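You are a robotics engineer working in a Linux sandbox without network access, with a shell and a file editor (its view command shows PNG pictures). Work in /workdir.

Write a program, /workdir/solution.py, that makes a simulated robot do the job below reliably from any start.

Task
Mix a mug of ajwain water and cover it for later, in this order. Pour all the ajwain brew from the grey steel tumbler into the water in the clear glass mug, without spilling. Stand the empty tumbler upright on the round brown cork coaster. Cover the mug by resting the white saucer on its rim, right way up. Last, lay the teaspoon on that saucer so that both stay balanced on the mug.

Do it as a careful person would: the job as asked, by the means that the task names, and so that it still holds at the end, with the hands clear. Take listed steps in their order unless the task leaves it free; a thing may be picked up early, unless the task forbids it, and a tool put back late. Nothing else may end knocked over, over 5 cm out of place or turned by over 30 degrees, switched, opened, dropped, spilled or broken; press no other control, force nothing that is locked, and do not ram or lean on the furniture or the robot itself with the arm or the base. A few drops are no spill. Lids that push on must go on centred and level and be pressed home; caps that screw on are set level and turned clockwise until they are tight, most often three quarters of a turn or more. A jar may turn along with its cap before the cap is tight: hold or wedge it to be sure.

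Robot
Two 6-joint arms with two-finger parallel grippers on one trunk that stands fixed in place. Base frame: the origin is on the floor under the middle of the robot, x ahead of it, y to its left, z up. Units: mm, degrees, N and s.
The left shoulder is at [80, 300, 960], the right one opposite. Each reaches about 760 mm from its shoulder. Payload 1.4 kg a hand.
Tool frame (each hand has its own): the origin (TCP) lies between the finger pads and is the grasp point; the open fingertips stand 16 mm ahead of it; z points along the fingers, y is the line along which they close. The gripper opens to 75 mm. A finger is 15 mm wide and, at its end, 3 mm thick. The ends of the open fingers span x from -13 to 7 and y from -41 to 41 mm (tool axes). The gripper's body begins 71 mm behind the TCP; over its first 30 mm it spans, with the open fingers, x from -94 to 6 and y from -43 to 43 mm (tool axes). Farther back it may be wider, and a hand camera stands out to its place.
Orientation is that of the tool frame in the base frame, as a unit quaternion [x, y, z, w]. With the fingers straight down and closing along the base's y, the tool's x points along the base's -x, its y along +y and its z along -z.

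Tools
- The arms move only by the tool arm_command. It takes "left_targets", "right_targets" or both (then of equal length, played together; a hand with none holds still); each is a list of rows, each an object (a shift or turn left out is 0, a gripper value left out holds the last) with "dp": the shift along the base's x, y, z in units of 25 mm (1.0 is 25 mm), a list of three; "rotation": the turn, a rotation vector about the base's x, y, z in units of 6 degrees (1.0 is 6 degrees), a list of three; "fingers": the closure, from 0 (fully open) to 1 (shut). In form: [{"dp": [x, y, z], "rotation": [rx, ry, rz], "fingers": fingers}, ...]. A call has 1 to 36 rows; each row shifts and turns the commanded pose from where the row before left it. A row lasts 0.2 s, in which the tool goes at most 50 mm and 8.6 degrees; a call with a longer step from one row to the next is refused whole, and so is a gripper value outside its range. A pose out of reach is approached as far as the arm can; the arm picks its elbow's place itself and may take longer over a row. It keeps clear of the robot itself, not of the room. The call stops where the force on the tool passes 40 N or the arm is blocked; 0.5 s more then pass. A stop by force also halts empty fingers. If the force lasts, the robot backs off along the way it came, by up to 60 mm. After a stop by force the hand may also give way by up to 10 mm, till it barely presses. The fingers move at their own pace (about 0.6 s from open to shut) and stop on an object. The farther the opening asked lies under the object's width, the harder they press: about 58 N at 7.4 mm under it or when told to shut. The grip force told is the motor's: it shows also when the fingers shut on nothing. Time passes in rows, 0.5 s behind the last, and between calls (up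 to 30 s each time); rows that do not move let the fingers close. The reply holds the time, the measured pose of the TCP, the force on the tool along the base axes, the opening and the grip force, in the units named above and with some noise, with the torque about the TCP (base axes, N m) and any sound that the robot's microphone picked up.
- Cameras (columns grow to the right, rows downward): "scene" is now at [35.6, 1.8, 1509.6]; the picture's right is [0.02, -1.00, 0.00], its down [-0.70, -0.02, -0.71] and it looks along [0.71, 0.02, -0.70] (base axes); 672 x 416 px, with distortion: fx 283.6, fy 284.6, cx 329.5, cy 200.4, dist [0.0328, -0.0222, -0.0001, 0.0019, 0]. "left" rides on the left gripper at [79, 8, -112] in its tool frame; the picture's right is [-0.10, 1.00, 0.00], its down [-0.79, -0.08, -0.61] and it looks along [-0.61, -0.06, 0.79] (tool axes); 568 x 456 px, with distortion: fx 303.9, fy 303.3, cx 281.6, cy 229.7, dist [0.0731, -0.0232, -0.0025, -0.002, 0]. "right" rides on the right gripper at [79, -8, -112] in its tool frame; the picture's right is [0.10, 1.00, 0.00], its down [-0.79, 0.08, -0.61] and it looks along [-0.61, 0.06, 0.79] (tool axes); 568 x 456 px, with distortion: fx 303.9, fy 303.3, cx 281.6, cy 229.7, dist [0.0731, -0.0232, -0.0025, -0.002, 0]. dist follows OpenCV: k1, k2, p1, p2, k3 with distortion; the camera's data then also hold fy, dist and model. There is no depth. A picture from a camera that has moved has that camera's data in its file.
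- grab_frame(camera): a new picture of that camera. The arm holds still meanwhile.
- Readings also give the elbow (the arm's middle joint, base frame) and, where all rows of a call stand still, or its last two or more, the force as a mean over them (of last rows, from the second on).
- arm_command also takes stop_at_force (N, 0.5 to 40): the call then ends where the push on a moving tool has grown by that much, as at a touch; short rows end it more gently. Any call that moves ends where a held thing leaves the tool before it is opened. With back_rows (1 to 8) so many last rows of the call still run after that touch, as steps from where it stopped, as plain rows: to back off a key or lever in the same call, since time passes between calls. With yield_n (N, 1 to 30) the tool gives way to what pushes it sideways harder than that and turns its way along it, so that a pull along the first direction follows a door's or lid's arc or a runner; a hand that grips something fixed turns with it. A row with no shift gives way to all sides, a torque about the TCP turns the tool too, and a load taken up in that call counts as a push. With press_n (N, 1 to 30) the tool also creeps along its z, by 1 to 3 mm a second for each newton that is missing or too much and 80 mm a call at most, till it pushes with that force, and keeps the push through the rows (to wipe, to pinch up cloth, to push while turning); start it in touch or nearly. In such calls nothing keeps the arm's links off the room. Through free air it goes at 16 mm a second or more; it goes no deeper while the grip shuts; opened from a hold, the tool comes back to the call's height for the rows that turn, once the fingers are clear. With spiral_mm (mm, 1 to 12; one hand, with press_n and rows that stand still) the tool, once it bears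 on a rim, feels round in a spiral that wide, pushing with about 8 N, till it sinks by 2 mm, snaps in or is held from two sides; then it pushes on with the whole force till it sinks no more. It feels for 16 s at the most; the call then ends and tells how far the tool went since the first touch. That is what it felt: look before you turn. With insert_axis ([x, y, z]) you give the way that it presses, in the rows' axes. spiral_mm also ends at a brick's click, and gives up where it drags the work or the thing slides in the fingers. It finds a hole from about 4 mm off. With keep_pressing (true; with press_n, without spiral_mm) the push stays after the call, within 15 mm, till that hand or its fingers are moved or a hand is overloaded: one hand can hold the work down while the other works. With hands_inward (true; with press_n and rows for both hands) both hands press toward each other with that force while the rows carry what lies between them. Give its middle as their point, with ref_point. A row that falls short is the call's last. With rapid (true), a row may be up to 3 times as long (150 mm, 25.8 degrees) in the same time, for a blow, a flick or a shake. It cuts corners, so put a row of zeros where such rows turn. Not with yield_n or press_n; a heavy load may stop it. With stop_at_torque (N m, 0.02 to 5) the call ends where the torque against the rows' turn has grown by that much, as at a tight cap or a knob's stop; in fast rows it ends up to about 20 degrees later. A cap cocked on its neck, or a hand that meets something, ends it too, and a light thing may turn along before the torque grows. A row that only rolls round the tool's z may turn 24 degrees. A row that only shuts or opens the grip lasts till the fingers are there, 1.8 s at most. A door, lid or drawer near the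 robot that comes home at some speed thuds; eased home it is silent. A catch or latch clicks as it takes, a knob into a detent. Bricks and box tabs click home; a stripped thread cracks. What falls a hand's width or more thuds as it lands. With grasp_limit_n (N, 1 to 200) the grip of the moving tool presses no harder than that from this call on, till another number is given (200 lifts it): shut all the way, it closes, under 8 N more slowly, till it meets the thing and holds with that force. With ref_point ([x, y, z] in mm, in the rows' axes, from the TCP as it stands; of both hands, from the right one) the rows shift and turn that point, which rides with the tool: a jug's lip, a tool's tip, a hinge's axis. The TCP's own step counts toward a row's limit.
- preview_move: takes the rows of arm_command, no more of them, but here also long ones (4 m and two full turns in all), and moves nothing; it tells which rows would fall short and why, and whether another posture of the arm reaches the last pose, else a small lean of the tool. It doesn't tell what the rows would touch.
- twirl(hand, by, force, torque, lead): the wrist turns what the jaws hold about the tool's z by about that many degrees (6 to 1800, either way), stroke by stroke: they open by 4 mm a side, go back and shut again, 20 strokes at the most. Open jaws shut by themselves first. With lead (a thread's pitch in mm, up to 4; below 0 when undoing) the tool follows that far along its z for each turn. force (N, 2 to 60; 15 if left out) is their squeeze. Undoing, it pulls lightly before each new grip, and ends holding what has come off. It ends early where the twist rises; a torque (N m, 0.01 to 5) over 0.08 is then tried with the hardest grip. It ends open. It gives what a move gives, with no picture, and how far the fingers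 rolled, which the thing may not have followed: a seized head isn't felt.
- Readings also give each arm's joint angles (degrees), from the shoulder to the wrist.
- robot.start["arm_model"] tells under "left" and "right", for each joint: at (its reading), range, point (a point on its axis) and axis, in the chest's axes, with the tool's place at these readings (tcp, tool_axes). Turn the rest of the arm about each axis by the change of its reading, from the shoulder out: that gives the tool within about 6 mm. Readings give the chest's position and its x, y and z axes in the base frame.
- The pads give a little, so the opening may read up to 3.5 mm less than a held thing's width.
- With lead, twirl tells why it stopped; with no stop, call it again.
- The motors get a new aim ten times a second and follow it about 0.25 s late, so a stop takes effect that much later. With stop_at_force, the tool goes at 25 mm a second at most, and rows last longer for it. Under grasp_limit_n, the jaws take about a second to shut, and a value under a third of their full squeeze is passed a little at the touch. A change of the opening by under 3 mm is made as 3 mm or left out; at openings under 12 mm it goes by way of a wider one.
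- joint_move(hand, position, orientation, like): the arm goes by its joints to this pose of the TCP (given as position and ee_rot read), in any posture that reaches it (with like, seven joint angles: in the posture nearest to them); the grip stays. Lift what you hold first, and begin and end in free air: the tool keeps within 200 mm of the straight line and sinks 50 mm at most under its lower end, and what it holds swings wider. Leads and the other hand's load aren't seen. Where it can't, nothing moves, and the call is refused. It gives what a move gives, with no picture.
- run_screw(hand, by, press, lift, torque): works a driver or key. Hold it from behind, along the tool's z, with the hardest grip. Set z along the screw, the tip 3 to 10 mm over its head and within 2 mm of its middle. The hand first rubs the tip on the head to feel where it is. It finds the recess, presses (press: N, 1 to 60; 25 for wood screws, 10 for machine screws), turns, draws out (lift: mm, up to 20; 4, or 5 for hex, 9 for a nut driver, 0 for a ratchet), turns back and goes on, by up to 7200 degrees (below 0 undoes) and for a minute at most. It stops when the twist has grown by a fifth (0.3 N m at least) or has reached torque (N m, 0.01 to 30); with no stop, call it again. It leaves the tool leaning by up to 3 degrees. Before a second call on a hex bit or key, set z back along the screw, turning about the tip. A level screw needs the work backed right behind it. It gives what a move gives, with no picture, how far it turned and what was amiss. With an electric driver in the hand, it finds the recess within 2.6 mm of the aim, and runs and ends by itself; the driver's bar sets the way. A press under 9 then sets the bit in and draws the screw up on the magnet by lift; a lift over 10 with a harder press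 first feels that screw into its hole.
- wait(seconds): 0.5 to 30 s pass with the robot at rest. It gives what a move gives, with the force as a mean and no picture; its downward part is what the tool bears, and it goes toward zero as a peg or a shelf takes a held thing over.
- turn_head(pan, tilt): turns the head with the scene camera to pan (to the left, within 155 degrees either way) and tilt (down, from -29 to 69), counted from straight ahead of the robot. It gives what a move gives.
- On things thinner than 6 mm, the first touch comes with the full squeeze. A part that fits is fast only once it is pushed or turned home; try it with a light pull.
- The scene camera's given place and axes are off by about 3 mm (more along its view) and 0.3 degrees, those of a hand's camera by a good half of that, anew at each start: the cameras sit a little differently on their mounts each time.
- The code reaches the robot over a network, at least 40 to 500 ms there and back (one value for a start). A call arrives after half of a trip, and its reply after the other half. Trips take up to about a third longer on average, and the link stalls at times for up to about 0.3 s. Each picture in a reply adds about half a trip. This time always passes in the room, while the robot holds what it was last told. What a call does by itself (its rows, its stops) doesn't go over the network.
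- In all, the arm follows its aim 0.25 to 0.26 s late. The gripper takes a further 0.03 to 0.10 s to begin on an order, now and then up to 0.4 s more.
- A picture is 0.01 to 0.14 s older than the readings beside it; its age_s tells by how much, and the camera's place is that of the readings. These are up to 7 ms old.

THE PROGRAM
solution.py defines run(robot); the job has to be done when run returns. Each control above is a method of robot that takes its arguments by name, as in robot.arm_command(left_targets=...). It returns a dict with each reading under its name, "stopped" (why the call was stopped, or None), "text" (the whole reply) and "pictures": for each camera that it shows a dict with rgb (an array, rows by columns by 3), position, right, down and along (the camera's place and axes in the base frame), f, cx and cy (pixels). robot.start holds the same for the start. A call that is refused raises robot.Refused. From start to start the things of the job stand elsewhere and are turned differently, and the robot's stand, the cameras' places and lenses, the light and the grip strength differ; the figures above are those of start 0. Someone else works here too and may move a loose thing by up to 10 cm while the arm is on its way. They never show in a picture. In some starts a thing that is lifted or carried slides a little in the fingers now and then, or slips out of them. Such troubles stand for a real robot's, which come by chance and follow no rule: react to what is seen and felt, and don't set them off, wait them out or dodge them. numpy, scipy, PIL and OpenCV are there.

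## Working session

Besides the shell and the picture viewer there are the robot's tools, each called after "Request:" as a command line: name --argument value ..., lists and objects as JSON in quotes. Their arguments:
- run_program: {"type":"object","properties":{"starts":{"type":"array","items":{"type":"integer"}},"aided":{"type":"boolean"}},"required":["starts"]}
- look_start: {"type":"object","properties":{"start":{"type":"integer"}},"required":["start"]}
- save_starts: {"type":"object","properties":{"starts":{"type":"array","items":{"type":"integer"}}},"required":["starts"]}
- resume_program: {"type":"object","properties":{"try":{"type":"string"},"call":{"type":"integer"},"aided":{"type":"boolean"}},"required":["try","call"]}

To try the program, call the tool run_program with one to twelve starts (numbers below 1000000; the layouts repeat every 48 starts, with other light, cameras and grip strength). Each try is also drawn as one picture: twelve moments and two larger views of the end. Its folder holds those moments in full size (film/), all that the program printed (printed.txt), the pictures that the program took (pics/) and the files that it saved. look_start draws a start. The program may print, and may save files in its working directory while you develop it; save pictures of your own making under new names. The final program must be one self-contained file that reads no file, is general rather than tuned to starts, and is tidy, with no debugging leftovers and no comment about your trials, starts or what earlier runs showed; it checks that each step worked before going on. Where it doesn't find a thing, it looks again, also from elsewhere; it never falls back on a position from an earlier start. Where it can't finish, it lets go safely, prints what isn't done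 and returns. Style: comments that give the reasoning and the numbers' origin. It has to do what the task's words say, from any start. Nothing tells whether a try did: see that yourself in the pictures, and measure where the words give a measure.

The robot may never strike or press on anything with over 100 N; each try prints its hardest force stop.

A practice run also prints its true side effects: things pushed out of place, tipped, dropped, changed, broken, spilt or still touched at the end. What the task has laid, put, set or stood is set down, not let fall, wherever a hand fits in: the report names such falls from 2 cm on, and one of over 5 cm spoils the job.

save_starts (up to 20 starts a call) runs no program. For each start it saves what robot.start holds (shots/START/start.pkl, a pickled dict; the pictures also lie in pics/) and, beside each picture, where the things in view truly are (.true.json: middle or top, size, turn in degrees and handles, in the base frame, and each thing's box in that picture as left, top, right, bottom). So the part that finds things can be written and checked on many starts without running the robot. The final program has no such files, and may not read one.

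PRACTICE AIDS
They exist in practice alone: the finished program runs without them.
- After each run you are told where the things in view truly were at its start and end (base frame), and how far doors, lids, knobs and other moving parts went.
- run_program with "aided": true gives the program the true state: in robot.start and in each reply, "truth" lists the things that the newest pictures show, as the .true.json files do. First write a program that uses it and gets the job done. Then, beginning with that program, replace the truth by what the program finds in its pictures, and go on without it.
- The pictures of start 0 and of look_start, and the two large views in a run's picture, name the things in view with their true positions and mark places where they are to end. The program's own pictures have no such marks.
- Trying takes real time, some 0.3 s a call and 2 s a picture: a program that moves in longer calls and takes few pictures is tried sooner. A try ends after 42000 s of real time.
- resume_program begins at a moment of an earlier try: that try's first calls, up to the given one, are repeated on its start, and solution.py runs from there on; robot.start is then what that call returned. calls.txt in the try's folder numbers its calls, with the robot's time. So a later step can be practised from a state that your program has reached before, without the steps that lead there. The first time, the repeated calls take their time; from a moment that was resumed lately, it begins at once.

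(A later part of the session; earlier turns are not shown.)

View /workdir/dev/t2.png

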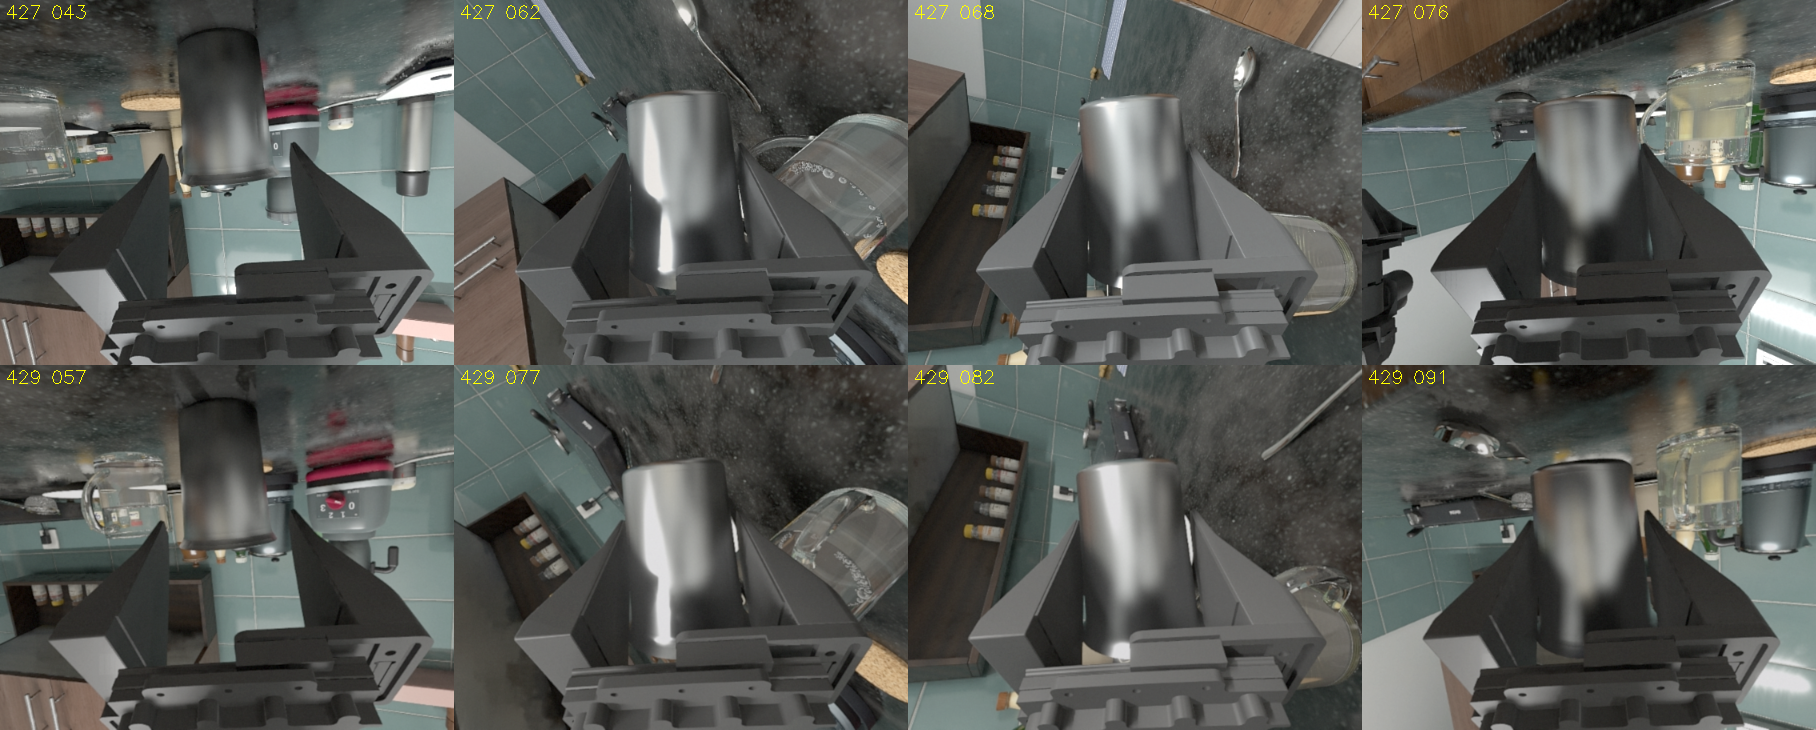

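```bash
cd /workdir; cmp solution.py final_v20.py && echo same; grep -n -i -E "\b(trial|start [0-9]|starts|earlier|run[s]? |practice|truth|debug|todo|seen in|observed|measured|tuned)\b" solution.py | cut -c1-170; grep -n -E "^import|^from|print\(|imwrite|np\.save|np\.load|open\(" solution.py | cut -c1-150; grep -n "#" solution.py | sed 's/.*# //' | cut -c1-130 | head -230
```

```text
same
9:things' sizes and looks, the worktop's height and the hand's outline are measured in calibrated pictures, and
262:# Each thing's frame stands on its foot; the teaspoon's x runs from handle to bowl. For keeping clear
413:        self.last_opening = OPEN                     # when a held thing was taken or last seen in the fingers
626:                trial = copy.deepcopy(before)
627:                trial.put(name, self.tool(hand) @ seat, spread, hand)
628:                trial.feel(name)
629:                fits = trial.fit(picture, name)
631:                merit = trial.evidence - 0.12 * length(step_of(trial.grip(name) @ inverse(last)))
633:                    self.state, self.cov, self.anchor = trial.state, trial.cov, trial.anchor
684:                          key=lambda trial: trial[1])
893:        """Runs along postures at up to pace mm a row, easing in and out. A joint sticks until its aim
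1093:    as the wall below it swings clear; it stays short of the middle, as the stream runs forward."""
1647:            move(goal[:6], 14)                       # to 45 degrees, where nothing runs yet
1753:        """Carries out a step; after trouble it clears the hands and starts that step afresh."""
12:import collections
13:import contextlib
14:import copy
15:import itertools
17:import cv2
18:import numpy as np
19:from scipy.spatial import KDTree
20:from scipy.spatial.transform import Rotation
1763:                print(f"Trouble: {trouble}.")
1778:        print("Done.")
1780:        print(f"Cannot go on: {trouble}. Not done or not confirmed: {'; '.join(words for words, _ in steps)}.")
1784:            print(f"The hands are not clear: {trouble}.")
Units: mm, degrees, N. Poses are 4x4 matrices; most helpers take whole stacks of them.
height of the worktop
sign of each shoulder's y
the gripper's full opening
the channels of a Picture
---------------------------------------------------------------- geometry
logarithms: the same contrast in any light
Cork is as bright as the tumbler's lip, but warmer by 0.5: this dims it to the worktop's grey.
may be lighter or darker than what is behind it
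white, and orange
the lens polynomial only holds in the picture
remap wants a 2-D map
---------------------------------------------------------------- kinematics
the list of seven holds one dummy joint
where the last two axes cross
a straighter elbow is all but singular, and would add only 5 mm of reach
Rough weights of upper arm, forearm, wrist and hand; the sag rates take up their errors.
Where the elbow is at its limit, shoulder and wrist make up for it: the tool stays short, but on its line.
---------------------------------------------------------------- what things look like
Each thing's frame stands on its foot; the teaspoon's x runs from handle to bowl. For keeping clear
and for what hides what, a thing is a few upright drums: (place along x, radius, bottom, top).
radii and heights of the saucer's upper side
heights and radii
radius and level of what each can bear
What tells each thing from the dark worktop: (weight, channel, full contrast, points, points, ...).
The first points must outshine the others, one by one. For round things x points away from the eye.
The steel wall mirrors the worktop, but the flared lip shines: broad beyond, as a thin line in front.
Glass and water are a shade lighter than the worktop, most of all at the thick foot.
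The bowl always mirrors something bright; the handle may be light or dark, but has edges.
The least score of a thing in plain view. Other things in a kitchen stay below it or fail the outline.
its underside shows, and mirrors other things than its wall
body
a finger's rack
wrist
camera
a finger is a wedge that flares at its root
---------------------------------------------------------------- where everything is
Joint zeros, sag rates, mount shift and tilt (see Chain), then the hand camera's seat.
what the arm model leaves unexplained in one picture
when a held thing was taken or last seen in the fingers
whether the last look for it there has failed
how many points of its outline speak for the last fit
the x at which the worktop begins; at first the least
a known thing's pose, in the room or in its holder
a round thing always counts as facing ahead
------------------------------------------------------------ pictures
a hand's own fingers show just where they are expected
that is too thin to hide anything
glare widens a bright thing by a part of a pixel
First the outline is tried all over the three ways in which it is most in doubt.
pixels that the outline moves for one spread
Then each point is drawn to the strongest edge across it, within a shrinking range.
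the edge of a finger is not the thing's
the correction in spreads, squared
a wide search also finds look-alikes
by chance, half of the points may find an edge
the pads' give leaves about so much in doubt
The tumbler cannot move much while the opening stays the same, but for the pads' creep.
True fits have an evidence of about 16, false ones 7. Only a true one counts against a steady opening.
then the tumbler's wall has room to swing from pad to pad
about the fingertips
Of so many trials some fit by chance, so the farther it would have slid, the better it has to fit.
what shows another thing says nothing of this
the peak is flat: take its middle
it only stands out on the worktop, and seen from above
The bowl alone scores well, so the handle has to prove itself against every other way round it.
From afar the handle's end glints like a bowl, so the whole is also tried end for end.
from the worktop's front edge on
others move it by 10 cm; the teaspoon's bowl is 5 cm off
half on it, it leans out
try it every way round about the likeliest bowls
its tapered wall
low down, the wall mirrors the cork
A bare coaster scores 0.6 at most. Farther out the foot may overhang, and the cork cannot tell how far.
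---------------------------------------------------------------- moving an arm
how far a joint's aim must lead it
degrees that a joint gives per N m
The saucer's thin rim would pass between the lattice's points, and on the mug a touch knocks it off.
rows are steps from this pose
the part of its lead that holds up the load
least gap to the worktop: the blocks are a little large
the rest of the rows was not played
a nearly straight arm folds fast, and overshoots
The robot's aim wanders by a millimetre, which is degrees to a nearly straight elbow. So a lead beyond
what friction explains is not taken back on a turn, but fades within a few seconds as the aim does.
reversed over half a degree
a row's limits; the next catches up
------------------------------------------------------------ keeping clear
over the doors' handles
only what is held must stay level
Close to its ends a way may be as tight as they are.
What is carried stays well over the worktop if it can, so that it would not fall to the floor.
it lies near the edge: round the saucer rather by the side
there the elbow's friction can read as 40 N
---------------------------------------------------------------- how things are held and moved
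opening on the way in and out
opening for pushing: two tips keep a thing straight
the pads give, so thin things read thinner
from here on the fingers also bear on the tumbler's lip
To where the fingers withdraw, and from where they come in, in the tool frame. As far as the arm's reach
allows, the hand comes to the teaspoon steeper than it grips, so that its camera looks down on it. Where
the teaspoon lies across the arm, the wrist may not bend that far: then the hand comes in from the side.
How far a thing may shift and swivel in the fingers, along and about the tool's axes.
the cost of setting a thing down for a new grip
how far each may sit from its base's middle
From the side, the fingertips past its axis and the fingers' upper edges under its lip. A flatter hand
reaches farther, but must grip higher to keep its camera off the worktop, and the lip then keeps it
from going in as deep. The fourth grip holds by the lip alone, and is only for when nothing else reaches.
The last is flat and low, to pour far out: it can only be had where the camera hangs over the worktop's edge.
By the rim, along its slope, the lower fingertip just over the worktop.
By the edges of the handle, from behind or from over the bowl, the fingertips on the worktop. Toward
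the bowl the handle stands higher, and so lies deeper between the pads.
things that an arm has kept every camera from seeing
how often each hand has failed with each grip
the water's colour before the pour, to each hand's camera
------------------------------------------------------------ looking
once a thing has been missed, a poor fit proves nothing
from high enough to pass over whatever is not yet found
on its axis, or all along the teaspoon
the arm is in the way: the other hand takes a look
it was there all the same when last hidden like this
a hand may begin below the worktop's edge
------------------------------------------------------------ goals
A set of goals is a function of the arm. It gives many sequences of the thing's poses, the cost of
each, and how they are to be tested for room.
Tipping turns a pitched hand's heading; veering against that keeps it pointing away from the shoulder.
The lip must be low while the brew runs: from 40 mm over the rim it splashes out. Before the brew
nears the lip and once it is out, the tumbler may be higher, and at first farther short of the mug.
from here its camera sees the mug
at 90 the lower finger comes closest to the rim
tipping toward the robot
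from its own side the arm hides less
At the very end of the arm's reach, the tumbler is put on the near side of the coaster, or slides
down the last bit between the opening fingers: that lets the hand lie flatter.
its weight nears the edge
The way in is also the hand's way out, which begins nearly level. Over the full mug a finger could hook
its rim, and the errors of hand and mug add up to some 10 mm.
Down until handle or bowl meets the dish. The other end then has a little way to fall.
just short of it: a push would tip the saucer
a round thing is the same whichever way it is turned
where it can't, a later move may still help
------------------------------------------------------------ planning
only right along it: taken askew, it tips onto its edge
of goals that are alike, it keeps to the one at hand
------------------------------------------------------------ handling
makes sure that the fingertips are down on the worktop
a flat hand does not get to its lip
it does not sit in the fingers as meant
both tips clear it
it ends square to the fingers
with both pads on its wall it is within 3 degrees of square
it may be that no better grip reaches
a nearly straight arm wavers in height, and could press on it
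this step takes up the joint's friction, the next is exact
the arm stops bearing the weight
------------------------------------------------------------ the steps
to 45 degrees, where nothing runs yet
the last of it drains
back the same way, so that drips still land in the mug
The brew tints the water. A tumbler that has been upended over the mug twice is empty anyway.
it covers a twentieth of the dish
The foot's radius is 24 mm less than the coaster's. Once the mug is covered, it is left alone if it can be.
trouble that keeps coming may stem from misjudged errors
the second round checks that it all still holds
```

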